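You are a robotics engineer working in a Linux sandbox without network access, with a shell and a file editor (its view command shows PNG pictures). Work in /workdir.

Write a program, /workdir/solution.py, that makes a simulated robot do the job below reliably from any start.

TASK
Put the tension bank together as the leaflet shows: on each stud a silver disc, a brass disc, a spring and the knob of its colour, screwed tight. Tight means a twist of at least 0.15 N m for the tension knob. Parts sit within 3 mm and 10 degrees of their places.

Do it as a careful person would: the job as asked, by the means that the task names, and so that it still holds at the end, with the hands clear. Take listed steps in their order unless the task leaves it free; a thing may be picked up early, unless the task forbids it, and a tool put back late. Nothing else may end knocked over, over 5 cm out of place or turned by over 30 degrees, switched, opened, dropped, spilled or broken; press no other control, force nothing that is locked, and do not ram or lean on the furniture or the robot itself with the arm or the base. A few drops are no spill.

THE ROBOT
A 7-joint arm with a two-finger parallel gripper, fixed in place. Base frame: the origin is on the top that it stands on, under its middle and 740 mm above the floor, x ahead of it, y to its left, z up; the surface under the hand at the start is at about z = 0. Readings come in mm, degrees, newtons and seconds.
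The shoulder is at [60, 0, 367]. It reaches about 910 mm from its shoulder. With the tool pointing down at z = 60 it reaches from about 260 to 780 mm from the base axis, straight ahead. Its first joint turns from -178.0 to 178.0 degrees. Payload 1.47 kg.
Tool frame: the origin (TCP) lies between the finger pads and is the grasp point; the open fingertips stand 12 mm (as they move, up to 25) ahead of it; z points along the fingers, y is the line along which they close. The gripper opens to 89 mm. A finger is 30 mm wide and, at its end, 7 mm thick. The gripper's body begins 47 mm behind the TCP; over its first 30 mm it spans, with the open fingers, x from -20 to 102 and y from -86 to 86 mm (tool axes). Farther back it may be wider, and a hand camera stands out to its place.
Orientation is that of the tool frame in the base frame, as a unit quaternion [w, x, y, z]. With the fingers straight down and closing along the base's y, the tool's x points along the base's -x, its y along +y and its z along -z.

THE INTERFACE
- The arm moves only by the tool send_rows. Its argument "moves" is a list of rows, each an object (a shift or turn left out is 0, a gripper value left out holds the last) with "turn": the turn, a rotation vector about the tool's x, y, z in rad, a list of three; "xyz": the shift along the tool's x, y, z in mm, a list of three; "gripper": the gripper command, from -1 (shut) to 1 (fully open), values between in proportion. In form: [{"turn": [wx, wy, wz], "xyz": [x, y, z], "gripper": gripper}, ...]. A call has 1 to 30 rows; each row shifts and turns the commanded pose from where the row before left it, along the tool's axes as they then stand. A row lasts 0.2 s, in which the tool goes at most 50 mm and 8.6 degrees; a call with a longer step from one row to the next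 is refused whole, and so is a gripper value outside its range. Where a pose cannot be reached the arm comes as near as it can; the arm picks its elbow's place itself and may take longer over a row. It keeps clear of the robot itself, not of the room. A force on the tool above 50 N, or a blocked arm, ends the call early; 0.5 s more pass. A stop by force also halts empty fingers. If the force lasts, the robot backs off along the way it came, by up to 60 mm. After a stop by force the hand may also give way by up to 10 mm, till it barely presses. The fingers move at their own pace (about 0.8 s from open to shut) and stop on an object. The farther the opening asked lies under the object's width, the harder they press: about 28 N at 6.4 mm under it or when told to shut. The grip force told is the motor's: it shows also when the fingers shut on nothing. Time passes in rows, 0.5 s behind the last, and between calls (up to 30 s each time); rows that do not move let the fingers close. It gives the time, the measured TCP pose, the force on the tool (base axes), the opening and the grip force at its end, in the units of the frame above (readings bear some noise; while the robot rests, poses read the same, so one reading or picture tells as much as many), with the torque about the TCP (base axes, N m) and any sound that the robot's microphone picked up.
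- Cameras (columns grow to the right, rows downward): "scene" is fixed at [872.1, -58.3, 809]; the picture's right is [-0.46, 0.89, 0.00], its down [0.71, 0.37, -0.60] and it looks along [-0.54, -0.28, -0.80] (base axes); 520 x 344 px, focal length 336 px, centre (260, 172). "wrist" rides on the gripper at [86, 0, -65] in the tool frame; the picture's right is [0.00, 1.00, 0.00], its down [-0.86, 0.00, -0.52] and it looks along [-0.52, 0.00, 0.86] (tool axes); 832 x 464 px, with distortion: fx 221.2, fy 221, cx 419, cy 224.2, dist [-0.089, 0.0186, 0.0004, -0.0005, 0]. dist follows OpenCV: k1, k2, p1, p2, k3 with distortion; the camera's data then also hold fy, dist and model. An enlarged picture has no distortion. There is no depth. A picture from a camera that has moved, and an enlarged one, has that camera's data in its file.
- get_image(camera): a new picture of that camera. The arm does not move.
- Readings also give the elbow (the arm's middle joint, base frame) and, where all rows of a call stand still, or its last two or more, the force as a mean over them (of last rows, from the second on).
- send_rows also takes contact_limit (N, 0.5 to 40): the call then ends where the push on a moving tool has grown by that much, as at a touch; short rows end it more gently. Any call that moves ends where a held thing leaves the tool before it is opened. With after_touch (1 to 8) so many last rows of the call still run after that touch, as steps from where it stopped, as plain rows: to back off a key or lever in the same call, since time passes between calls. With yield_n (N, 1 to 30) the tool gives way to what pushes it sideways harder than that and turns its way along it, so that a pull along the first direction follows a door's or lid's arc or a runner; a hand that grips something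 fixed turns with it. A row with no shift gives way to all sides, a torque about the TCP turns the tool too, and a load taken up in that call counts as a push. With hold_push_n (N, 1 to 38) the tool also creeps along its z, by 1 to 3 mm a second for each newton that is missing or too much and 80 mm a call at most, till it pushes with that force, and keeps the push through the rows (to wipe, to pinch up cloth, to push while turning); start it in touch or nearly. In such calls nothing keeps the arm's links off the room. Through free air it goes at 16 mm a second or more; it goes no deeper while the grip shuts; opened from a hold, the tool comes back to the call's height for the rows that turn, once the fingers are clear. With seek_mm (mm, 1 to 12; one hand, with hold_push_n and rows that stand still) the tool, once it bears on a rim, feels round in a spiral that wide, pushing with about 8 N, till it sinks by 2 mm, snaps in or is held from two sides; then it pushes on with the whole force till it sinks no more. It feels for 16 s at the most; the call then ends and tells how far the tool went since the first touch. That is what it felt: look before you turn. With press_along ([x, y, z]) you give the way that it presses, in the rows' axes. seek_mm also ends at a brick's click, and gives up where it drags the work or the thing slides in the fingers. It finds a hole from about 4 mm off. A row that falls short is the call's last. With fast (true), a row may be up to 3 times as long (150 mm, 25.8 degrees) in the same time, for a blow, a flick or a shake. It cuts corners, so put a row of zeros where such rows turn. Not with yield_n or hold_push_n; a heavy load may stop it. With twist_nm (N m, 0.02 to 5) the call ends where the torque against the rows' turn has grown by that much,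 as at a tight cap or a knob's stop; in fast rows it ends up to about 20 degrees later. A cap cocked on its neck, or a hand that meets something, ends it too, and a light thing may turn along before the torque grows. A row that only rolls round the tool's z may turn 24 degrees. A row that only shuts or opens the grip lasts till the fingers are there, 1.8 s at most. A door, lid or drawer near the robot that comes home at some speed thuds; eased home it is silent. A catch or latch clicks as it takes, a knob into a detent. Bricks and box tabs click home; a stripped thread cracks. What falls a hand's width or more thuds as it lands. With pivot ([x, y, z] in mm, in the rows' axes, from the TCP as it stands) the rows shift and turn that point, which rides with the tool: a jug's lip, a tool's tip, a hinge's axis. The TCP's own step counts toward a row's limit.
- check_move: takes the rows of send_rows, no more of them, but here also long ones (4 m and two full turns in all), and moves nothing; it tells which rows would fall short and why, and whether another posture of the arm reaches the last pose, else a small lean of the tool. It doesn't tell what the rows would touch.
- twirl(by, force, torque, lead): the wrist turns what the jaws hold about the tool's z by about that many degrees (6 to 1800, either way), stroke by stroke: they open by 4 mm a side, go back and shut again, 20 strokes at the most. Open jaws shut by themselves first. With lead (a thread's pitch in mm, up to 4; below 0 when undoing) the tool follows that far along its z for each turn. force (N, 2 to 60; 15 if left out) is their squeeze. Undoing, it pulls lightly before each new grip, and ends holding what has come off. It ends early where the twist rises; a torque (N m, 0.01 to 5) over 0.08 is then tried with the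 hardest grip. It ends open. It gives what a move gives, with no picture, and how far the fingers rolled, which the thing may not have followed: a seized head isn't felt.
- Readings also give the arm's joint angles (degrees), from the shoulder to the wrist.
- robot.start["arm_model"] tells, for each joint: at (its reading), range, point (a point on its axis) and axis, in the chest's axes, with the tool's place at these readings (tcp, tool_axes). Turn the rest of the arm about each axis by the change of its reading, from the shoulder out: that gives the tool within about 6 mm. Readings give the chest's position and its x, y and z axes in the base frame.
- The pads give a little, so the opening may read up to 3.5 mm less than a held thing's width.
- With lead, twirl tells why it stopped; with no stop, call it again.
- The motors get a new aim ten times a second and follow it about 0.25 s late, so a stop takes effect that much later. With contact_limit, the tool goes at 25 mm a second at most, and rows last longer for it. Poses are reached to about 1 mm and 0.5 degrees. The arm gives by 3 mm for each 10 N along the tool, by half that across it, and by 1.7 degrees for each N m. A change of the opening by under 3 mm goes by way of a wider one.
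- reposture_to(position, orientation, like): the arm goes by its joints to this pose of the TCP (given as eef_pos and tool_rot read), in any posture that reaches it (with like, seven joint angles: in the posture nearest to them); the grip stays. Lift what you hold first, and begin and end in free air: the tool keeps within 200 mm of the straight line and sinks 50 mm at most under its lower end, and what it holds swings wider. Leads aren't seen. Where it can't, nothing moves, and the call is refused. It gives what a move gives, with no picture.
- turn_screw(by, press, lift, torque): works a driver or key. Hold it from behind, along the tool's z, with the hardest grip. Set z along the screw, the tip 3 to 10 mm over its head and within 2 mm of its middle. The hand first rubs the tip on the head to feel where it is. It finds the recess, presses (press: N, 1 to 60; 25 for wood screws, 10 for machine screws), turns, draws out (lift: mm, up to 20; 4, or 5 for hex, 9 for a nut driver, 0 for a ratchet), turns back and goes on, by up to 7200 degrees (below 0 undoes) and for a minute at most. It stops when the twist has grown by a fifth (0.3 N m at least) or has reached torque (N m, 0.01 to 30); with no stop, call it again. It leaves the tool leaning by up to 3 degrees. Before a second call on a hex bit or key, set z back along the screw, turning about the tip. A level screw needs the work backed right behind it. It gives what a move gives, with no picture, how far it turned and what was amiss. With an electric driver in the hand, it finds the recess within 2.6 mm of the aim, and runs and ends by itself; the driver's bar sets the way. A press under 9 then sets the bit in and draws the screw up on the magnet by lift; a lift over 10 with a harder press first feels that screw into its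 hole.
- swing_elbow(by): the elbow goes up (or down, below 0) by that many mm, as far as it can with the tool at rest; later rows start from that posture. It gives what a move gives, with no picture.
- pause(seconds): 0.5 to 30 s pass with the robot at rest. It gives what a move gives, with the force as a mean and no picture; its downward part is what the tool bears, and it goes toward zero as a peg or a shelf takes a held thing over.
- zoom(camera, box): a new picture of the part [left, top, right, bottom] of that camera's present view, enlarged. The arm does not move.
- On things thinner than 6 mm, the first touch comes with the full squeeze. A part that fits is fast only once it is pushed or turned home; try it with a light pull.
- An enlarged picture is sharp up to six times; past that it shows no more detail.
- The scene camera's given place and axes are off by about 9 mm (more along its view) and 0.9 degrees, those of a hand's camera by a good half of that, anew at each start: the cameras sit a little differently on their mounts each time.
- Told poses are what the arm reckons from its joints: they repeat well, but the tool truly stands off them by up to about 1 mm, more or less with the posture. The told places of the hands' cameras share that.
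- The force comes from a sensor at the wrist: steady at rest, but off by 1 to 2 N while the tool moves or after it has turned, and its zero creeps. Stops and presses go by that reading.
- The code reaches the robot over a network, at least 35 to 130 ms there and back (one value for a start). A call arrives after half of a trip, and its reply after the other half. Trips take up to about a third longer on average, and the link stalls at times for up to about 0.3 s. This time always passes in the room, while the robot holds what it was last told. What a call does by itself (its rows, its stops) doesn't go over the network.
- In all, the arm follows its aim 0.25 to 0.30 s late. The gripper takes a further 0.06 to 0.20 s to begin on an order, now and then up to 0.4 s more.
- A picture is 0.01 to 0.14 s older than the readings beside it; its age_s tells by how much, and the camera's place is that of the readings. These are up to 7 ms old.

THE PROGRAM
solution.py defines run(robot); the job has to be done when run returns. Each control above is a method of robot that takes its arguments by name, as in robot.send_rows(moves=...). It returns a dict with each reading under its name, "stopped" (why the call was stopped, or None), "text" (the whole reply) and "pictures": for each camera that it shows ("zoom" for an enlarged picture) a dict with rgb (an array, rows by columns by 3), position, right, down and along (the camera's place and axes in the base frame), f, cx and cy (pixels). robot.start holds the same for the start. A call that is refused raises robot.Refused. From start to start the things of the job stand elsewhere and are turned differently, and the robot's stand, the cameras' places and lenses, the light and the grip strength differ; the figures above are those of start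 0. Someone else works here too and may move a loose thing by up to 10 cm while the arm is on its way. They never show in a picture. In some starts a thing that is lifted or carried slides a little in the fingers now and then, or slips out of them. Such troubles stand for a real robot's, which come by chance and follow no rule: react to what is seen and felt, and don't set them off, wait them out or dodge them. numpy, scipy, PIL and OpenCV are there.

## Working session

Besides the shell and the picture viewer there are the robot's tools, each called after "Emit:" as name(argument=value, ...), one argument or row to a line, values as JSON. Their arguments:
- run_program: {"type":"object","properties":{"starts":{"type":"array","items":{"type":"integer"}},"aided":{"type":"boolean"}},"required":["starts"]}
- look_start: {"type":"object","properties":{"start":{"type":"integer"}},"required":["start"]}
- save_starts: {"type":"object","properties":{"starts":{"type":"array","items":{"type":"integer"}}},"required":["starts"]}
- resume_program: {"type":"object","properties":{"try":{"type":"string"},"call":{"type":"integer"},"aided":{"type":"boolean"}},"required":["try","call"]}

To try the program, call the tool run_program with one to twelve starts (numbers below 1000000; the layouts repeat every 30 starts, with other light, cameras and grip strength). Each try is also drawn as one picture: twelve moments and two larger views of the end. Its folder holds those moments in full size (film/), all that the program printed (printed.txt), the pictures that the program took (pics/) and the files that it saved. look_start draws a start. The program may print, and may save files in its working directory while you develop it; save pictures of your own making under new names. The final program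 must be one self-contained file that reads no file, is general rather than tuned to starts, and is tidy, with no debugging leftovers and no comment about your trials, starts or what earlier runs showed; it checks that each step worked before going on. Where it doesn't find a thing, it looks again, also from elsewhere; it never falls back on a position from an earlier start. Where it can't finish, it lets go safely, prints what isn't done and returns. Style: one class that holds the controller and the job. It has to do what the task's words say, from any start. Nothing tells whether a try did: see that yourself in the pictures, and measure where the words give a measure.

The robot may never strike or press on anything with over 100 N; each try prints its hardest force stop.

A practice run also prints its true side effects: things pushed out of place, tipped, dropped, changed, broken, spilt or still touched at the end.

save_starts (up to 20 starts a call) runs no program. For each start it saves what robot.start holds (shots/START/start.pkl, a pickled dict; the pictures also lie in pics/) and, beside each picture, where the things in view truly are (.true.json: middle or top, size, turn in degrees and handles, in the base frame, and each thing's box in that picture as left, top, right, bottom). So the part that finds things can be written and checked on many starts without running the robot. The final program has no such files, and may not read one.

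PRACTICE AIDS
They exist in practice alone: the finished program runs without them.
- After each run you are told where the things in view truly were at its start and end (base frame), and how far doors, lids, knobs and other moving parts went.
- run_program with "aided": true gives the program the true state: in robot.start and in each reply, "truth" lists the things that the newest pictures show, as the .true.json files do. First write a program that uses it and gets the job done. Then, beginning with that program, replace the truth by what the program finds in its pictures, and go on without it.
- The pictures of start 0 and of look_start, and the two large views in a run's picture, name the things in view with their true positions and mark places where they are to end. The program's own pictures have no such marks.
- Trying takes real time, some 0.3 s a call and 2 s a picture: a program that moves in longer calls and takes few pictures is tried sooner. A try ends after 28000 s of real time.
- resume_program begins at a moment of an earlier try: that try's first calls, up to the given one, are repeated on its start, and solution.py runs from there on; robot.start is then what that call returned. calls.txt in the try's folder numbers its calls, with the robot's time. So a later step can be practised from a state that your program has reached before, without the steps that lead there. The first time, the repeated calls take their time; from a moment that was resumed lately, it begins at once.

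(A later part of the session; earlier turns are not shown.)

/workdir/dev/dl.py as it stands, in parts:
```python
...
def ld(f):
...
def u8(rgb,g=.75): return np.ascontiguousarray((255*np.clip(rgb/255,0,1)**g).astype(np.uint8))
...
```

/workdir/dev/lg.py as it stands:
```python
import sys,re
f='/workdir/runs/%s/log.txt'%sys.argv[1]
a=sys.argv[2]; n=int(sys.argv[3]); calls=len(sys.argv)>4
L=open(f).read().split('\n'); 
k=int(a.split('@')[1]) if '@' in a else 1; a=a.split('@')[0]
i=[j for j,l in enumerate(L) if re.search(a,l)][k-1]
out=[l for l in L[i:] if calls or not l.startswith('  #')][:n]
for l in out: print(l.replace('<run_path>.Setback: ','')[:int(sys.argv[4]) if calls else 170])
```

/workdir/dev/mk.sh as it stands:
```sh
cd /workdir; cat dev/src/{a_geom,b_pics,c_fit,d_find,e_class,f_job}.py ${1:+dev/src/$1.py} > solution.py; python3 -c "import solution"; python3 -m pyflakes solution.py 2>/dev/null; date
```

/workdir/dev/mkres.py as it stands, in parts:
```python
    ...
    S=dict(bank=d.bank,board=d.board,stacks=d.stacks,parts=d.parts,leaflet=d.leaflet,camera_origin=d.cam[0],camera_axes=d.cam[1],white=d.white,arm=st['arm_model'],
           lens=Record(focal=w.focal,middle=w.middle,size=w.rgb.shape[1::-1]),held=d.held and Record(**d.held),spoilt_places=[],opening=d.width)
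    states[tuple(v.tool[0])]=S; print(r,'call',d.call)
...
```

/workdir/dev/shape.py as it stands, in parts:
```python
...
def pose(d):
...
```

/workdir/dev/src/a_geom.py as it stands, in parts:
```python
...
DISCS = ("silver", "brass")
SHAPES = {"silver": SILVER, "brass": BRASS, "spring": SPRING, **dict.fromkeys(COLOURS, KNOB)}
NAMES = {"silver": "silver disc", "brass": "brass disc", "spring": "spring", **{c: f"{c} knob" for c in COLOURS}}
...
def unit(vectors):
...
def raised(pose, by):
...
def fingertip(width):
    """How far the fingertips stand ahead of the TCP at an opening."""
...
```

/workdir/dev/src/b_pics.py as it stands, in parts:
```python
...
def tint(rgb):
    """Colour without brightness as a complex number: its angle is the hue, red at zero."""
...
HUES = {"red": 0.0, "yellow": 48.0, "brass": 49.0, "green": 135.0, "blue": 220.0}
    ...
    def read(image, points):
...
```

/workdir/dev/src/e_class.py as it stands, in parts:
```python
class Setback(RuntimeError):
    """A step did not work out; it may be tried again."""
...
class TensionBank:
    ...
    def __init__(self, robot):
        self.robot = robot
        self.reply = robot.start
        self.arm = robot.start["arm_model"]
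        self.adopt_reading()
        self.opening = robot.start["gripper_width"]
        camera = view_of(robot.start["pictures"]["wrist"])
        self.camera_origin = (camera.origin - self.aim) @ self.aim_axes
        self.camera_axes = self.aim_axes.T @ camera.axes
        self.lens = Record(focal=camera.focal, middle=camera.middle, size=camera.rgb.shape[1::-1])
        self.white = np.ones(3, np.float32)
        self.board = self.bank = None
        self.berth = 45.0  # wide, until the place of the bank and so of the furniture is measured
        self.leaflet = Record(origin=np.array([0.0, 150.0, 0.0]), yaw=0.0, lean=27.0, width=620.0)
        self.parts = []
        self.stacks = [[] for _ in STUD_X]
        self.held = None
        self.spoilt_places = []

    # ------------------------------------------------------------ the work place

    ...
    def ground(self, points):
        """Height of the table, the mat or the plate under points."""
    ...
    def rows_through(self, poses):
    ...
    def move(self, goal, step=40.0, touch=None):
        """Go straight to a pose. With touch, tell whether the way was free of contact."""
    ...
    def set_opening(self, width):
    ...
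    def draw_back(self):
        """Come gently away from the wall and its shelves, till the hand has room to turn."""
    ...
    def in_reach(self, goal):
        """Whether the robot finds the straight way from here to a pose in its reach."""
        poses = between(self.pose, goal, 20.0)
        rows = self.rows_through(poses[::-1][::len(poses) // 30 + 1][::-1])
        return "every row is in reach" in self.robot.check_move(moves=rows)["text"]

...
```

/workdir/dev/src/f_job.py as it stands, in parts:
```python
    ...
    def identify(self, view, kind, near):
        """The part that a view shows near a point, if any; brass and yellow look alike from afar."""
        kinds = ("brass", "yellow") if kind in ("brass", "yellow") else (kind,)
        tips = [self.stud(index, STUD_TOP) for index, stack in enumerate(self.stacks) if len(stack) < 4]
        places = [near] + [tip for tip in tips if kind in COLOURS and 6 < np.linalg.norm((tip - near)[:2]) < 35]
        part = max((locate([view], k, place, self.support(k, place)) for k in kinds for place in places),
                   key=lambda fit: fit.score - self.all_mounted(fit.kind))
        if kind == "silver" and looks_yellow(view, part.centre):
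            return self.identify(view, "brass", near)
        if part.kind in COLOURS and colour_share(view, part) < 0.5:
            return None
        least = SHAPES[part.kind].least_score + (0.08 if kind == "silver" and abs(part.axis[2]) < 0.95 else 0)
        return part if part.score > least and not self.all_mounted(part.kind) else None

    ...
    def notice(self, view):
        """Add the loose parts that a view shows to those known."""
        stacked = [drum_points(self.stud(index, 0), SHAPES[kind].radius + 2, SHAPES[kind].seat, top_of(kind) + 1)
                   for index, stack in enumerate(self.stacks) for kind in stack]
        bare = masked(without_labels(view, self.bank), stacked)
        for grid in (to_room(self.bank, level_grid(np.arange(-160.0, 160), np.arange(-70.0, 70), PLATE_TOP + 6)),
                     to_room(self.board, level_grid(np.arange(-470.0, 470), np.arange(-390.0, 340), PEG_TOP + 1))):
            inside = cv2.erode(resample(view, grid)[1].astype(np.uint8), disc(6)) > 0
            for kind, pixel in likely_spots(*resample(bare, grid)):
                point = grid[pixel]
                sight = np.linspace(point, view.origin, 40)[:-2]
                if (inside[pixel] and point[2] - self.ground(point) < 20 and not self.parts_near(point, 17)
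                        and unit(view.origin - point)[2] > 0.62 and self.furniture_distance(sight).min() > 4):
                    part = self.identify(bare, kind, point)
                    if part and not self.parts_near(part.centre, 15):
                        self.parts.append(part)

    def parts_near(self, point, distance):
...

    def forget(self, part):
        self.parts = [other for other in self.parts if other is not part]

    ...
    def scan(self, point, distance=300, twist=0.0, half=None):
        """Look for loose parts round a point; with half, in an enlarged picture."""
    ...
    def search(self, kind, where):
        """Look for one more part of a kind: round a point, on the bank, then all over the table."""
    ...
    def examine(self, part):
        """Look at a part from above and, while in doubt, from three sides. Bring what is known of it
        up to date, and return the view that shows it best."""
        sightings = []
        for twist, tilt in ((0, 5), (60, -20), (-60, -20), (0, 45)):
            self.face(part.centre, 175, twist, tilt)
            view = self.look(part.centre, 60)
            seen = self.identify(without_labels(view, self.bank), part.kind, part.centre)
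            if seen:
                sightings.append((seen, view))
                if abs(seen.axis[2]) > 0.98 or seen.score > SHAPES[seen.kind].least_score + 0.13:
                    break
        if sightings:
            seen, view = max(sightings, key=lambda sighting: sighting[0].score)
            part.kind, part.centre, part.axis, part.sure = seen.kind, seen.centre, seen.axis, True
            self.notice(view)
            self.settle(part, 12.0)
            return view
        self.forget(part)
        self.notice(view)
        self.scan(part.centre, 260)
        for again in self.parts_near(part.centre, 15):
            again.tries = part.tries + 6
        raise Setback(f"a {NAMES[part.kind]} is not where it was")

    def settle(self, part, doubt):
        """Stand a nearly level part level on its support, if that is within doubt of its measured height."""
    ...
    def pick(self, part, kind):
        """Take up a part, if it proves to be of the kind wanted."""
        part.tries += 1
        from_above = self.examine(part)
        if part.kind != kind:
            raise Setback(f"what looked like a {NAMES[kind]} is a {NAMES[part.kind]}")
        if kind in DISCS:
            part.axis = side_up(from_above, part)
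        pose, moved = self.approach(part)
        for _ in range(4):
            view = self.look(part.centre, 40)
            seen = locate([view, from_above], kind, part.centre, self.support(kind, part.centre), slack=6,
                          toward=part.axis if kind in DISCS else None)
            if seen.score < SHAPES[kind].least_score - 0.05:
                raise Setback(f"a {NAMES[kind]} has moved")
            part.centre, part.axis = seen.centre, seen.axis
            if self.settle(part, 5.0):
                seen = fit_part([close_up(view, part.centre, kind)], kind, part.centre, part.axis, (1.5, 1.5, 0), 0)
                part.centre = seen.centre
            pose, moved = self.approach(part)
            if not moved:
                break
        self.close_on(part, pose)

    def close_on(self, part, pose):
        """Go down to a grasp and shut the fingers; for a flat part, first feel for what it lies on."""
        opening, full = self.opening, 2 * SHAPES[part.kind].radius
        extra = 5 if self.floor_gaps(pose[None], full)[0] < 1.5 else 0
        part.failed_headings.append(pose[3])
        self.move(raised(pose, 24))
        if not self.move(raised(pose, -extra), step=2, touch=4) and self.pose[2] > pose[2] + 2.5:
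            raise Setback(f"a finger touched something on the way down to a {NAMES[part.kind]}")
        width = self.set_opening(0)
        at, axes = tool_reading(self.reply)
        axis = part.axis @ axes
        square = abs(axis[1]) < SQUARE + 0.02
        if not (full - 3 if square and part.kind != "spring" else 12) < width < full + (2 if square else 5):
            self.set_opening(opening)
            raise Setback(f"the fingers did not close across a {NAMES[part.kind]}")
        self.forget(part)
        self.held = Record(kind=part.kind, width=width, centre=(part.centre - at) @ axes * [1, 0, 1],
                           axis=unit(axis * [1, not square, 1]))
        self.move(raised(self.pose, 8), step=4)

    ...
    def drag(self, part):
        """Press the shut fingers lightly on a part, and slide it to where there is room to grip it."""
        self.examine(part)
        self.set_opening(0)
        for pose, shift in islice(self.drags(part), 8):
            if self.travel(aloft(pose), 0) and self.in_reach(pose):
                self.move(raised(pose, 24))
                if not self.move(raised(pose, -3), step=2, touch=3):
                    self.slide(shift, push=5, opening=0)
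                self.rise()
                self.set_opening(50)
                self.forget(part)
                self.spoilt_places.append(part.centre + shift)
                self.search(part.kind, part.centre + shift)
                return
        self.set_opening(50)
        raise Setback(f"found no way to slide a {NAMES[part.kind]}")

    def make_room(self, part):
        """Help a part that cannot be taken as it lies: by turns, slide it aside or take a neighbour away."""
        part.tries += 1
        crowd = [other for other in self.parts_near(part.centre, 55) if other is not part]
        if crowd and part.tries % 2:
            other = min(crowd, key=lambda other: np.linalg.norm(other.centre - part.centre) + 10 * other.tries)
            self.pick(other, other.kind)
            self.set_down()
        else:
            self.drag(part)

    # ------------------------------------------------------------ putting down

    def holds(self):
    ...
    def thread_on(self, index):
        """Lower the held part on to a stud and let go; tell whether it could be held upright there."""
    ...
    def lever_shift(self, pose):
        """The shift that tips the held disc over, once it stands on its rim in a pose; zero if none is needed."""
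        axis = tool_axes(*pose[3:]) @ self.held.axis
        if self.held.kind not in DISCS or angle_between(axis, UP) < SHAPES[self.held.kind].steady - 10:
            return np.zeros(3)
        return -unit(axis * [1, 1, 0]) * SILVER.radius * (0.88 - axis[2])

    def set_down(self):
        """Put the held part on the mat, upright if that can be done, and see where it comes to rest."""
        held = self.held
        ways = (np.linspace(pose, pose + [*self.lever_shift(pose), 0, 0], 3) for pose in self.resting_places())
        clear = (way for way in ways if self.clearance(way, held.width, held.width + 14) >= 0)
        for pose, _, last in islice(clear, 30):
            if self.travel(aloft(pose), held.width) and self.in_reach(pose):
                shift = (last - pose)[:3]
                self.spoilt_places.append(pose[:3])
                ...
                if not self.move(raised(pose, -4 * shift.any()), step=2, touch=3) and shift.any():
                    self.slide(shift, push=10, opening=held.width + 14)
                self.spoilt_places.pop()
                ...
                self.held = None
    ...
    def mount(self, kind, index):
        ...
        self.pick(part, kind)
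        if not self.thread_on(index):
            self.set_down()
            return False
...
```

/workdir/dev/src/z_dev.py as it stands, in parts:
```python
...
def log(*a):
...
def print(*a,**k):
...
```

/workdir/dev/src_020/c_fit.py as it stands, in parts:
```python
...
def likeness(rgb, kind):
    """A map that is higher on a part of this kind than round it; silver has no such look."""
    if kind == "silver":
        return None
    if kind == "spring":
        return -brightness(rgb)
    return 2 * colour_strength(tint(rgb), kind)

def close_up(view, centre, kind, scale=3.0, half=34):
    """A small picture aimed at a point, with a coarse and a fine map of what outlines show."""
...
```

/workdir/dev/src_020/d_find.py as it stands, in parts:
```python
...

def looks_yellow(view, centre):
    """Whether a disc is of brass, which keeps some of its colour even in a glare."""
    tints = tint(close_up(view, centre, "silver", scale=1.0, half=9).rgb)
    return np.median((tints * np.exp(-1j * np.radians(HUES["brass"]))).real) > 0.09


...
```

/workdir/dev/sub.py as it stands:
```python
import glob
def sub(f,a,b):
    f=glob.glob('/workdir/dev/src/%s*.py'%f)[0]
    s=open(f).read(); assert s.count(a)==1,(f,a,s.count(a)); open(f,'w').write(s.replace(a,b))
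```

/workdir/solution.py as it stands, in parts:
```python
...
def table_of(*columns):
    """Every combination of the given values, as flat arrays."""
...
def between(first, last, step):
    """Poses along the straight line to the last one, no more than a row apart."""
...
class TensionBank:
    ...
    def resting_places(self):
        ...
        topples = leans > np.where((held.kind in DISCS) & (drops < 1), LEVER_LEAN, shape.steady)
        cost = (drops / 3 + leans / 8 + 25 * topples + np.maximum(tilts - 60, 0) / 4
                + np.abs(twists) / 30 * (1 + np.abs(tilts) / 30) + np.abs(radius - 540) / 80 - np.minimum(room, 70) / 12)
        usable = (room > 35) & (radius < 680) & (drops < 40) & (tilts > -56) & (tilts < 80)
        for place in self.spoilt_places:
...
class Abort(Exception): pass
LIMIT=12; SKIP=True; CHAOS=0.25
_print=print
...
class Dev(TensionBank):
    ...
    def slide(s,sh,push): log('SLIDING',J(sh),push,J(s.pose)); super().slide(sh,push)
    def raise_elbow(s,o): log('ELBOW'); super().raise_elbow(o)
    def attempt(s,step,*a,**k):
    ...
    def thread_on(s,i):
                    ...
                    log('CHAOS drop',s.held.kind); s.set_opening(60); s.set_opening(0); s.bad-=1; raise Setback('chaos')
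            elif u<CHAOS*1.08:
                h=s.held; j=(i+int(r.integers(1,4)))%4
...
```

```bash
cd /workdir; python3 dev/lg.py 028_start71 "DRAG" 70 | grep -v "^MOUNT\|SHIFT\| pic\|FOUND" | cut -c1-165 | head -24; echo == 117; python3 dev/lg.py 028_start117 "MOUNT spring 3@2" 70 | grep -v "^MOUNT\|SHIFT" | cut -c1-175 | head -34; echo == 73;  python3 dev/lg.py 028_start73 "MOUNT brass 3" 70 | grep -v "^MOUNT\|SHIFT" | cut -c1-175 | head -24; echo == 90; python3 dev/lg.py 028_start90 "SETBACK.*hindered" 70 | grep -v "^MOUNT\|SHIFT" | cut -c1-175 | head -16
```

```text
DRAG silver [480.8 231.5 15.5] ax[-0.09 0.22 -0.97] s0.40
A silver [481.2 230.8 10.5] ax[0.00 0.00 1.00] s0.40 TRUE tension knob d[0.8 1.2 5.5] tilt 0
SLIDE [481.2 230.8 37.2 -61.3 -0.0] [10.0 0.0 0.0] to [491.2 230.8 10.5]
SLIDING [10.0 0.0 0.0] 5 [481.5 231.2 48.2 -61.7 0.1]
SEARCH silver [491 231 10]
A silver [479.8 230.4 16.3] ax[0.11 -0.18 0.98] s0.51 TRUE tension knob d[1.2 0.6 -0.3] tilt 0
GRASP silver [479.8 230.4 16.3] ax[-0.11 0.18 -0.98] s0.51 [484.9 224.0 34.8 -51.2 0.0] 50 True TRUE tension knob d[1.2 0.6 -0.3] tilt 0
GRASP silver [479.9 230.7 15.6] ax[-0.02 0.25 -0.97] s0.51 [480.1 238.4 34.1 88.8 0.0] 50 True TRUE tension knob d[1.1 0.3 0.4] tilt 0
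SETBACK a silver disc has moved
A silver [480.3 230.3 10.5] ax[0.00 0.00 1.00] s0.51 TRUE tension knob d[0.7 0.7 5.5] tilt 0
GRASP silver [480.3 230.3 10.5] ax[-0.00 -0.00 -1.00] s0.51 [487.3 234.1 34.1 28.7 0.0] 50 True TRUE tension knob d[0.7 0.7 5.5] tilt 0
SETBACK a silver disc has moved
DRAG silver [480.3 230.3 10.5] ax[-0.00 -0.00 -1.00] s0.51
A silver [479.8 230.4 16.3] ax[0.07 -0.18 0.98] s0.51 TRUE tension knob d[1.2 0.6 -0.3] tilt 0
SLIDE [479.8 230.4 44.1 -61.2 -0.0] [3.4 9.4 0.0] to [483.2 239.8 16.3]
SLIDING [3.4 9.4 0.0] 5 [479.2 230.2 48.2 -61.2 0.0]
SEARCH silver [483 240 16]
A silver [481.7 232.2 10.5] ax[0.00 0.00 1.00] s0.58 TRUE tension knob d[1.3 0.8 5.5] tilt 0
GRASP silver [481.7 232.2 10.5] ax[-0.00 -0.00 -1.00] s0.58 [488.7 236.1 34.1 28.8 0.0] 50 True TRUE tension knob d[1.3 0.8 5.5] tilt 0
SETBACK a silver disc has moved
A silver [481.4 232.3 16.3] ax[0.08 -0.18 0.98] s0.58 TRUE tension knob d[1.6 0.7 -0.3] tilt 0
GRASP silver [481.4 232.3 16.3] ax[-0.08 0.18 -0.98] s0.58 [479.6 239.9 34.8 103.9 0.0] 50 True TRUE tension knob d[1.6 0.7 -0.3] tilt 0
SETBACK a silver disc has moved
DRAG silver [481.4 232.3 16.3] ax[-0.08 0.18 -0.98] s0.58
== 117
 pic 94 examine [456 -14 142 -2 5]
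 pic 95 examine [511 -26 159 58 -20]
 pic 96 examine [513 -4 160 -62 -20]
 pic 97 examine [412 -12 97 -2 35]
 pic 98 scan [450 -13 211 -2 10]
SETBACK a spring is not where it was
 pic 99 examine [462 -11 140 -1 5]
 pic 100 examine [517 -24 157 59 -20]
 pic 101 examine [518 -1 157 -61 -20]
 pic 102 examine [430 -10 112 -2 25]
A spring [524.3 -12.2 38.4] ax[0.90 0.41 0.15] s0.47 TRUE cone spring d[0.7 0.2 -2.4] tilt 101
GRASP spring [524.3 -12.2 38.4] ax[0.90 0.41 0.15] s0.47 [528.3 -10.0 62.3 28.5 0.0] 32 True TRUE cone spring d[0.7 0.2 -2.4] tilt 101
 pic 103 pick [528 -10 100 28 0]
GRASP spring [524.9 -12.5 36.4] ax[0.93 0.31 -0.21] s0.47 [530.6 -0.2 57.6 63.5 -15.0] 32 True TRUE cone spring d[0.1 0.5 -0.4] tilt 101
 pic 104 pick [531 -0 96 63 -15]
SETBACK a spring has moved
DRAG spring [524.9 -12.5 36.4] ax[0.93 0.31 -0.21] s0.47
 pic 105 examine [461 -10 141 -2 5]
 pic 106 examine [518 -24 157 59 -20]
 pic 107 examine [519 -0 157 -62 -20]
 pic 108 examine [430 -10 112 -2 25]
 pic 109 scan [456 -10 211 -2 10]
SETBACK a spring is not where it was
 pic 110 examine [456 -12 140 -2 5]
 pic 111 examine [512 -26 157 58 -20]
 pic 112 examine [513 -3 157 -62 -20]
 pic 113 examine [425 -12 112 -2 25]
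 pic 114 scan [451 -12 211 -2 10]
SETBACK a spring is not where it was
 pic 115 examine [461 -10 142 -2 5]
 pic 116 examine [517 -23 159 58 -20]
 pic 117 examine [517 0 159 -62 -20]
 pic 118 examine [418 -9 97 -1 35]
 pic 119 scan [455 -10 211 -1 10]
== 73
 pic 70 examine [530 381 122 39 5]
A yellow [573.7 419.3 16.0] ax[0.00 0.00 1.00] s0.81 TRUE tension knob d[0.3 -0.3 0.0] tilt 0
SETBACK what looked like a brass disc is a yellow knob
SEARCH brass [445 336 0]
 pic 71 scan [398 292 215 41 10]
FOUND 1 yellow [482.7 356.2 43.3] ax[-0.45 -0.88 -0.14] s0.49
 pic 72 examine [441 317 150 40 5]
A yellow [479.4 337.5 48.8] ax[-0.01 0.24 0.97] s0.49 TRUE upper tension disc d[-2.4 -2.5 -12.8] tilt 0
SETBACK what looked like a brass disc is a yellow knob
SEARCH brass [445 336 0]
 pic 73 scan [398 292 214 41 10]
FOUND 1 yellow [482.9 355.8 43.3] ax[-0.41 -0.90 -0.14] s0.49
 pic 74 examine [441 317 150 40 5]
A brass [477.6 336.4 40.5] ax[-0.00 -0.00 -1.00] s0.49 TRUE upper tension disc d[-0.6 -1.4 -4.5] tilt 0
SETBACK found no way to take a brass disc
 pic 75 examine [434 298 148 39 5]
A brass [477.5 335.8 40.5] ax[-0.00 -0.00 -1.00] s0.49 TRUE upper tension disc d[-0.5 -0.8 -4.5] tilt 0
SETBACK found no way to take a brass disc
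 pic 76 examine [437 300 156 39 5]
A brass [477.5 335.7 40.5] ax[-0.00 -0.00 -1.00] s0.49 TRUE upper tension disc d[-0.5 -0.7 -4.5] tilt 0
SETBACK what looked like a yellow knob is a brass disc
 pic 77 examine [434 298 148 39 5]
A brass [477.3 335.8 40.5] ax[-0.00 -0.00 -1.00] s0.49 TRUE upper tension disc d[-0.3 -0.8 -4.5] tilt 0
SETBACK found no way to take a brass disc
== 90
SETBACK a move ended early (it was hindered)
SEARCH brass [354 -335 0]
 pic 74 scan [308 -288 207 -49 10]
FOUND 1 yellow [550.5 -184.1 23.3] ax[-0.74 0.64 -0.19] s0.51
 pic 75 examine [494 -166 122 -20 5]
 pic 76 examine [543 -194 138 39 -20]
 pic 77 examine [546 -172 139 -81 -20]
 pic 78 examine [465 -156 96 -21 25]
 pic 79 scan [489 -165 187 -21 10]
SETBACK a yellow knob is not where it was
SEARCH brass [354 -335 0]
 pic 80 scan [308 -288 206 -49 10]
FOUND 1 yellow [550.9 -183.8 23.3] ax[-0.75 0.64 -0.19] s0.51
 pic 81 examine [494 -167 123 -21 5]
 pic 82 examine [543 -194 138 39 -20]
 pic 83 examine [546 -173 138 -81 -20]
```

```bash
cd /workdir; export OMP_NUM_THREADS=1; cat > dev/t_show.py <<'EOF'
# usage: t_show.py RUN:PIC ...   raw crops round the picture's centre
exec(open('dev/dl.py').read())
import PIL.Image as I, PIL.ImageDraw as D
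specs=sys.argv[1:]; W=I.new('RGB',(4*310,310*((len(specs)+3)//4)))
for k,s in enumerate(specs):
    r,n=s.split(':'); d=ld('runs/%s/v%03d.pkl'%(r,int(n))); c=d.centre if d.centre is not None else np.array(d.parts[-1].centre)
    im=I.fromarray(u8(close_up(d.view,c,'silver',3,51).rgb)); D.Draw(im).text((3,3),s,fill=(255,0,0)); W.paste(im,((k%4)*310,(k//4)*310))
W.save('dev/m.png')
EOF
python3 dev/t_show.py 028_start71:44 028_start71:45 028_start71:48 028_start71:64 028_start117:94 028_start117:95 028_start117:96 028_start117:104 028_start73:72 028_start73:74 028_start90:75 028_start90:76  028_start132:27 028_start132:28 028_start132:31 028_start90:77
```

```text
(no output)
```

View /workdir/dev/m.png

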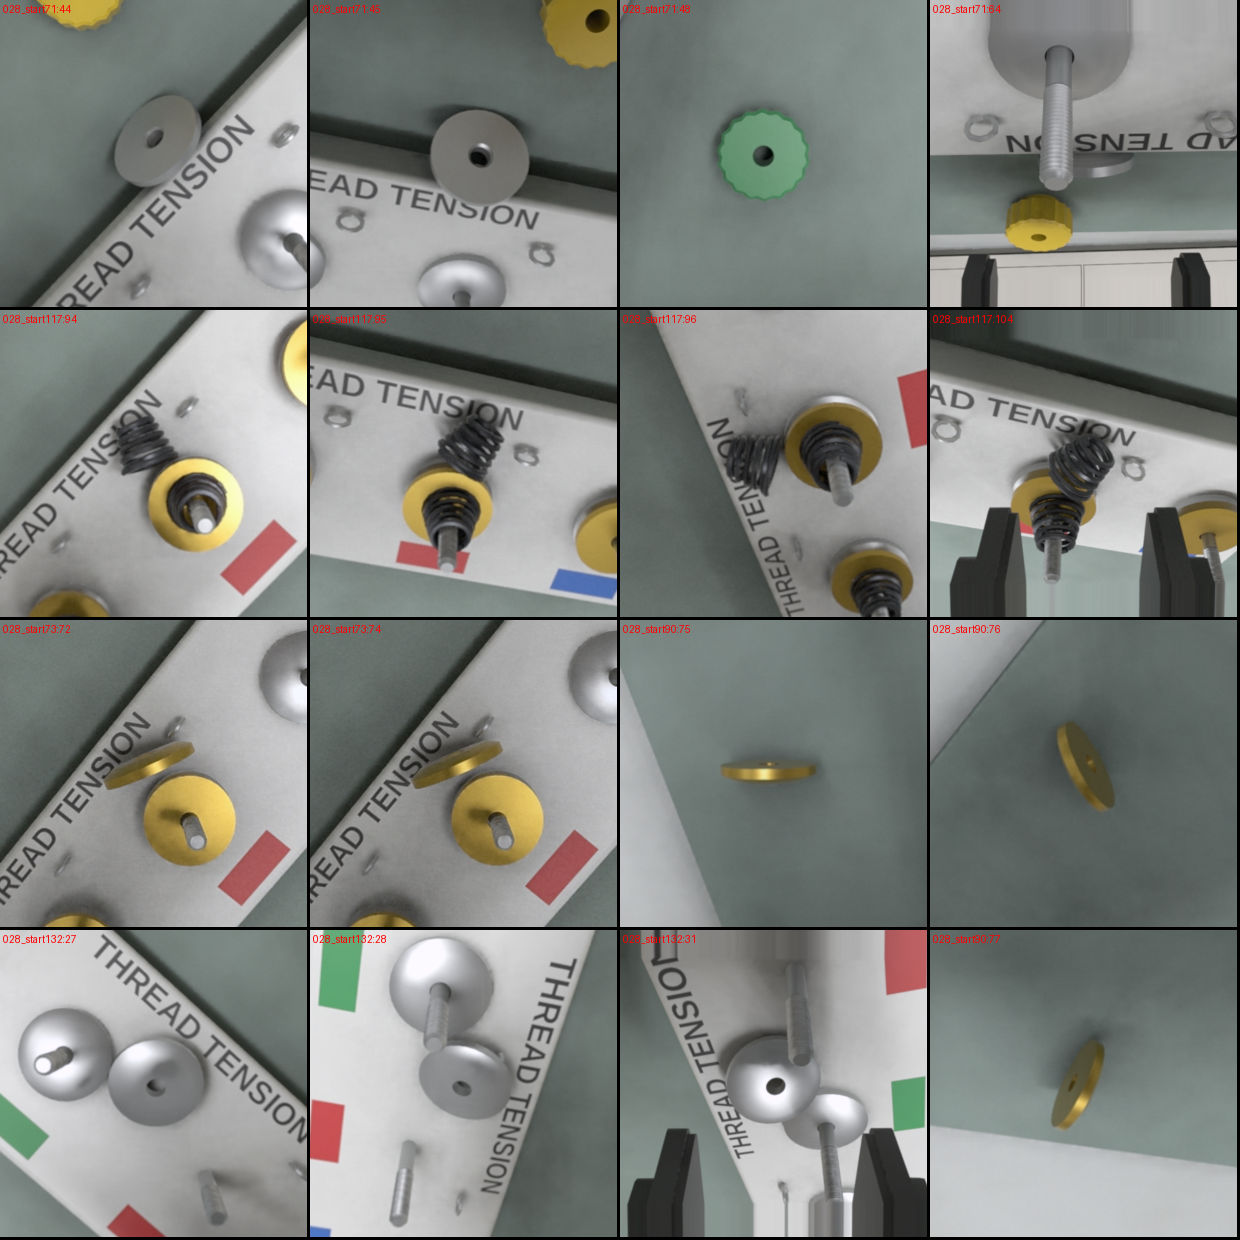

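```bash
cd /workdir; python3 - <<'EOF'
import glob,re
for f in sorted(glob.glob('runs/028*/log.txt')):
    L=open(f).read().split('\n')
    for i,l in enumerate(L):
        if l.startswith('SLIDING') and ' 10 [' in l:
            sd=[x for x in L[:i] if x.startswith('SETDOWN')][-1]; g=[x for x in L[:i] if x.startswith('GRASP')][-1]
            nx=[x for x in L[i:] if x.startswith('A ')][0]
            z0=float(l.split('[')[2].split()[2]); m=re.search(r'\[(\S+) (\S+) (\S+)\] q.*F (\[.*?\])',L[i+1])
            print(f[9:17],sd[8:48],'| was',g.split('tilt')[-1],'| tilt',l.split()[-1],'z %.1f dz %.1f'%(z0,float(m.group(3))-z0),m.group(4),'->',nx[2:8],nx.split('tilt')[-1])
EOF
python3 dev/lg.py 028_start90 "MOUNT brass 3@3" 40 | grep -v "^MOUNT\|SHIFT" | cut -c1-175 | head -30
```

```text
start106 silver [-11.5 -0.0 21.8] ax[-0.22 0.00 0 | was  157 | tilt 58.0] z 39.9 dz -6.5 [8.4 1.2 10.5] -> silver  0
start106 silver [-9.8 0.0 22.6] ax[-0.00 -0.00 1. | was  180 | tilt 60.2] z 41.0 dz -6.4 [0.2 0.0 8.0] -> silver  0
start117 silver [-8.0 0.0 22.4] ax[0.00 0.00 1.00 | was  180 | tilt 60.1] z 39.0 dz -6.0 [2.1 -0.1 7.9] -> silver  0
start121 brass [-12.4 0.0 22.6] ax[0.00 0.00 1.00 | was  180 | tilt 60.0] z 45.1 dz -4.9 [0.8 2.1 7.8] -> brass   0
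start121 brass [-7.5 0.0 22.4] ax[0.00 0.00 1.00] | was  180 | tilt 59.8] z 41.2 dz -4.0 [-1.6 0.5 8.2] -> brass   0
start121 brass [-8.4 -0.0 22.4] ax[-0.00 -0.00 1. | was  180 | tilt 59.9] z 41.7 dz -3.1 [-0.5 0.2 8.7] -> brass   0
start68/ brass [-9.6 -0.0 21.7] ax[0.00 0.00 1.00 | was  180 | tilt 59.8] z 41.6 dz -5.6 [-1.3 -0.1 7.0] -> brass   0
 pic 62 examine [184 -261 115 -64 5]
A brass [213.3 -312.5 16.3] ax[0.69 -0.00 -0.72] s0.57 TRUE upper tension disc d[0.7 -1.5 4.7] tilt 136
GRASP brass [213.3 -312.5 16.3] ax[-0.69 0.00 0.72] s0.57 [204.6 -312.7 34.6 -178.9 0.0] 50 True TRUE upper tension disc d[0.7 -1.5 4.7] tilt 136
 pic 63 pick [205 -313 73 -179 0]
GRASP brass [214.6 -312.9 19.7] ax[-0.70 0.01 0.71] s0.57 [205.9 -313.0 38.0 -178.9 0.0] 50 False TRUE upper tension disc d[-0.6 -1.1 1.3] tilt 136
SETDOWN brass [-8.2 -0.0 18.0] ax[0.70 0.00 -0.71] s0.00
SEARCH brass [565 -186 21]
 pic 64 scan [503 -167 187 -20 10]
FOUND 1 brass [564.8 -185.8 10.4] ax[0.00 0.00 1.00] s0.73
 pic 65 examine [508 -168 109 -20 5]
A brass [564.8 -185.7 10.5] ax[-0.00 -0.00 -1.00] s0.73 TRUE upper tension disc d[1.2 -0.3 0.5] tilt 180
GRASP brass [564.8 -185.7 10.5] ax[-0.00 -0.00 -1.00] s0.73 [572.3 -188.4 33.1 -20.2 0.0] 50 True TRUE upper tension disc d[1.2 -0.3 0.5] tilt 180
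 pic 66 pick [572 -188 71 -20 0]
SETBACK a brass disc has moved
 pic 67 examine [508 -168 110 -20 5]
 pic 68 examine [557 -196 125 40 -20]
 pic 69 examine [560 -174 126 -80 -20]
 pic 70 examine [450 -147 113 -20 35]
 pic 71 scan [503 -166 187 -20 10]
SETBACK a brass disc is not where it was
 pic 72 examine [534 -212 110 -24 5]
A brass [590.6 -232.5 10.5] ax[-0.00 -0.00 -1.00] s0.72 TRUE upper tension disc d[1.4 -0.5 0.5] tilt 180
GRASP brass [590.6 -232.5 10.5] ax[-0.00 -0.00 -1.00] s0.72 [598.0 -235.8 33.1 -23.7 0.0] 50 True TRUE upper tension disc d[1.4 -0.5 0.5] tilt 180
 pic 73 pick [598 -236 71 -24 0]
GRASP brass [591.2 -233.0 10.5] ax[-0.00 -0.00 -1.00] s0.72 [598.5 -236.2 33.1 -23.7 0.0] 50 False TRUE upper tension disc d[0.8 -0.0 0.5] tilt 180
SETDOWN brass [-9.5 -0.0 21.8] ax[-0.00 0.00 1.00] s0.00
SLIDING [-20.7 7.6 0.0] 10 [551.9 -181.4 42.3 -20.3 60.2]
SETBACK a move ended early (it was hindered)
SEARCH brass [354 -335 0]
 pic 74 scan [308 -288 207 -49 10]Traceback (most recent call last):
  File "<stdin>", line 7, in <module>
IndexError: list index out of range
```

```bash
cd /workdir; export OMP_NUM_THREADS=1; python3 - <<'EOF'
exec(open('/workdir/dev/sub.py').read())
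sub('d_find','''def looks_yellow(view, centre):
    """Whether a disc is of brass, which keeps some of its colour even in a glare."""
    tints = tint(close_up(view, centre, "silver", scale=1.0, half=9).rgb)
    return np.median((tints * np.exp(-1j * np.radians(HUES["brass"]))).real) > 0.09
''','''def colour_of_disc(view, centre):
    """What a round thing is by its colour, if it is a disc; brass keeps some of its colour even in a glare."""
    tints = tint(close_up(view, centre, "silver", scale=1.0, half=9).rgb)
    if np.median((tints * np.exp(-1j * np.radians(HUES["brass"]))).real) > 0.09:
        return "brass"
    return "silver" if np.median(np.abs(tints)) < 0.25 else None
''')
sub('f_job','''        if kind == "silver" and looks_yellow(view, part.centre):
            return self.identify(view, "brass", near)
''','''        if kind == "silver":
            metal = colour_of_disc(view, part.centre)
            if metal != kind:
                return metal and self.identify(view, metal, near)
''')
sub('f_job','if len(stack) < 4]','if len(stack) == 3]')
sub('f_job','''            if seen.score < SHAPES[kind].least_score - 0.05:
                raise Setback(f"a {NAMES[kind]} has moved")
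''','''            if seen.score < SHAPES[kind].least_score - 0.05:
                if part.tries == 1:
                    raise Setback(f"a {NAMES[kind]} has moved, or is hidden from over it")
                break
''')
sub('f_job','''        self.forget(part)
        self.notice(view)
        self.scan(part.centre, 260)
        for again''','''        self.forget(part)
        self.riddles.append(part.centre)
        if self.riddles_at(part.centre) % 2:
            self.notice(view)
            self.scan(part.centre, 260)
        else:
            self.drag(part)
        for again''')
sub('f_job','''        """Look at a part from above and, while in doubt, from three sides. Bring what is known of it
        up to date, and return the view that shows it best."""''','''        """Look at a part from above and, while in doubt, from three sides. Bring what is known of it
        up to date, and return the view that shows it best. What keeps showing from afar but cannot
        be made out from near by, such as a disc on its rim, is dragged so that it lies anew."""''')
sub('f_job','''    def forget(self, part):''','''    def riddles_at(self, point):
        """How often a thing at this point could not be made out."""
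        return sum(np.linalg.norm((place - point)[:2]) < 15 for place in self.riddles)

    def forget(self, part):''')
sub('f_job','if part and not self.parts_near(part.centre, 15):','if part and not self.parts_near(part.centre, 15) and self.riddles_at(part.centre) < 4:')
sub('e_class','''        self.spoilt_places = []
''','''        self.spoilt_places = []
        self.riddles = []
''')
sub('f_job','''        self.examine(part)
        self.set_opening(0)
''','''        self.set_opening(0)
''')
sub('f_job','''        else:
            self.drag(part)

    # ---''','''        else:
            self.examine(part)
            self.drag(part)

    # ---''')
sub('f_job','''                if not self.move(raised(pose, -3), step=2, touch=3):
                    self.slide''','''                depth = min(pose[2] - fingertip(0) - self.ground(part.centre) - 2, 10)
                if not self.move(raised(pose, -depth), step=2, touch=3):
                    self.slide''')
sub('f_job','''        if not self.thread_on(index):
''','''        side_in_doubt = kind in DISCS and abs(part.axis[2]) < 0.96
        if side_in_doubt or not self.thread_on(index):
''')
sub('f_job','(0.88 - axis[2])','(1.05 - axis[2])'); sub('f_job','push=10,','push=14,')
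EOF
sed -i 's/spoilt_places=\[\]/spoilt_places=[],riddles=[],berth=15./' dev/mkres.py
cat > dev/t_sil.py <<'EOF'
exec(open('dev/dl.py').read())
import collections
R=collections.defaultdict(list)
for f in sorted(glob.glob('runs/028*/v0[01]*.pkl'))+sorted(glob.glob('runs/020*/v0[01]*.pkl')):
    d=ld(f)
    if d.tag not in('scan','examine') or not d.truth: continue
    for u in d.truth:
        c=np.array(u['centre'])
        if u['name'] not in('lower tension disc','tension knob') or unit(d.view.origin-c)[2]<.62: continue
        p=close_up(d.view,c,'silver',1.,9)
        if p.clear.all(): R[u['name']].append(np.median(np.abs(tint(p.rgb))))
for k,v in R.items(): print(k,len(v),np.percentile(v,[0,1,5,50,95,99,100]))
EOF
python3 dev/t_sil.py
```

```text
lower tension disc 352 [0.01 0.01 0.01 0.02 0.04 0.06 0.08]
tension knob 302 [0.34 0.36 0.51 0.81 1.07 1.15 1.2 ]
```

```bash
cd /workdir; python3 - <<'EOF'
exec(open('/workdir/dev/sub.py').read())
sub('d_find','np.median(np.abs(tints)) < 0.25','np.median(np.abs(tints)) < 0.2')
EOF
for f in a_geom b_pics c_fit d_find e_class f_job; do awk -v f=$f 'length>118{print f":"FNR": "length": "$0}' dev/src/$f.py; done; grep -n "SQUARE =\|LEVER_LEAN =" dev/src/a_geom.py; tail -c 50 dev/src/d_find.py | od -c | tail -3; head -c 30 dev/src/e_class.py | od -c | head -2; which pycodestyle flake8 pyflakes
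```

```text
a_geom:201: 119:     return np.stack(points, 1), np.stack(axes, 1), turn @ model["tcp"] + shift, turn @ np.transpose(model["tool_axes"])
f_job:21: 119:         guesses = np.column_stack(table_of(np.arange(-100, 101, 5), np.arange(145, 176, 5), np.arange(-4, 5, 2), [28]))
f_job:202: 120:         ends = np.column_stack(table_of([-15, 0, 15], np.outer([-1, 1], [width / 2, width / 2 + 13]), fingertip(width)))
f_job:462: 121:                 + np.abs(twists) / 30 * (1 + np.abs(tilts) / 30) + np.abs(radius - 540) / 80 - np.minimum(room, 70) / 12)
26:LEVER_LEAN = 122.0  # the greatest lean from which a held disc can be levered upright on its rim
27:SQUARE = 0.16  # the most of a part's axis that may lie along the closing line in a true grasp
0000040   c   l   e   a   r   "   :       c   l   e   a   r   }   )  \n
0000060  \n  \n
0000062
0000000  \n  \n   c   l   a   s   s       S   e   t   b   a   c   k   (
0000020   R   u   n   t   i   m   e   E   r   r   o   r   )   :which: no pycodestyle in (/usr/local/sbin:/usr/local/bin:/usr/sbin:/usr/bin:/sbin:/bin)
which: no flake8 in (/usr/local/sbin:/usr/local/bin:/usr/sbin:/usr/bin:/sbin:/bin)
which: no pyflakes in (/usr/local/sbin:/usr/local/bin:/usr/sbin:/usr/bin:/sbin:/bin)
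```

```bash
cd /workdir; python3 - <<'EOF'
exec(open('/workdir/dev/sub.py').read())
sub('f_job','''        cost = (drops / 3 + leans / 8 + 25 * topples + np.maximum(tilts - 60, 0) / 4
                + np.abs(twists) / 30 * (1 + np.abs(tilts) / 30) + np.abs(radius - 540) / 80 - np.minimum(room, 70) / 12)
''','''        cost = (drops / 3 + leans / 8 + 25 * topples + np.maximum(tilts - 60, 0) / 4 - np.minimum(room, 70) / 12
                + np.abs(twists) / 30 * (1 + np.abs(tilts) / 30) + np.abs(radius - 540) / 80)
''')
sub('f_job','''        ends = np.column_stack(table_of([-15, 0, 15], np.outer([-1, 1], [width / 2, width / 2 + 13]), fingertip(width)))
''','''        sides = np.outer([-1, 1], [width / 2, width / 2 + 13])
        ends = np.column_stack(table_of([-15, 0, 15], sides, fingertip(width)))
''')
sub('f_job','''        guesses = np.column_stack(table_of(np.arange(-100, 101, 5), np.arange(145, 176, 5), np.arange(-4, 5, 2), [28]))
''','''        guesses = np.column_stack(table_of(range(-100, 101, 5), range(145, 176, 5), range(-4, 5, 2), [28]))
''')
sub('a_geom','''    return np.stack(points, 1), np.stack(axes, 1), turn @ model["tcp"] + shift, turn @ np.transpose(model["tool_axes"])
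''','''    tool = turn @ np.transpose(model["tool_axes"])
    return np.stack(points, 1), np.stack(axes, 1), turn @ model["tcp"] + shift, tool
''')
s=open('dev/src/e_class.py').read(); open('dev/src/e_class.py','w').write('\n'+s.lstrip('\n'))
sub('e_class','''        poses = between(self.pose, goal, 20.0)
        rows = self.rows_through(poses[::-1][::len(poses) // 30 + 1][::-1])
''','''        step = max(np.linalg.norm((goal - self.pose)[:3]) / 29, 20.0)
        rows = self.rows_through(between(self.pose, goal, step))
''')
sub('z_dev','LIMIT=12; SKIP=True; CHAOS=0.25','LIMIT=12; SKIP=True; CHAOS=0.2')
sub('z_dev','elif u<CHAOS*1.08:','elif u<CHAOS*1.0:')
sub('z_dev','''    def raise_elbow(s,o)''','''    def draw_back(s): p=s.pose.copy(); super().draw_back(); log('BACK %.0f'%np.linalg.norm((p-s.pose)[:3]))
    def raise_elbow(s,o)''')
EOF
bash dev/mk.sh z_dev; grep -n -B4 "^class Setback" solution.py; OMP_NUM_THREADS=1 python3 dev/t_rej.py 2>&1 | cut -c1-120 | head -3
```

```text
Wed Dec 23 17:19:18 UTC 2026
616-    return Record(**{**vars(view), "clear": clear})
617-
618-
619-
620:class Setback(RuntimeError):
020_start117 135 examine green [503.83 -29.89  68.  ] sup 54.0 fit [503.96 -29.76  62.  ] [ 0. -0.  1.] 0.53 share 0.93 
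020_start117 136 examine green [503.83 -29.89  68.  ] sup 54.0 fit [504.21 -29.57  62.  ] [-0.  0.  1.] 0.48 share 0.93 
020_start117 137 examine green [503.83 -29.89  68.  ] sup 54.0 fit [504.13 -29.48  62.  ] [ 0. -0.  1.] 0.59 share 0.96 
```

```bash
cd /workdir; sed -i '1{/^$/d}' dev/src/e_class.py; bash dev/mk.sh z_dev; grep -n -B3 "^class Setback" solution.py
```

```text
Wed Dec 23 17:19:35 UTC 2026
616-    return Record(**{**vars(view), "clear": clear})
617-
618-
619:class Setback(RuntimeError):
```

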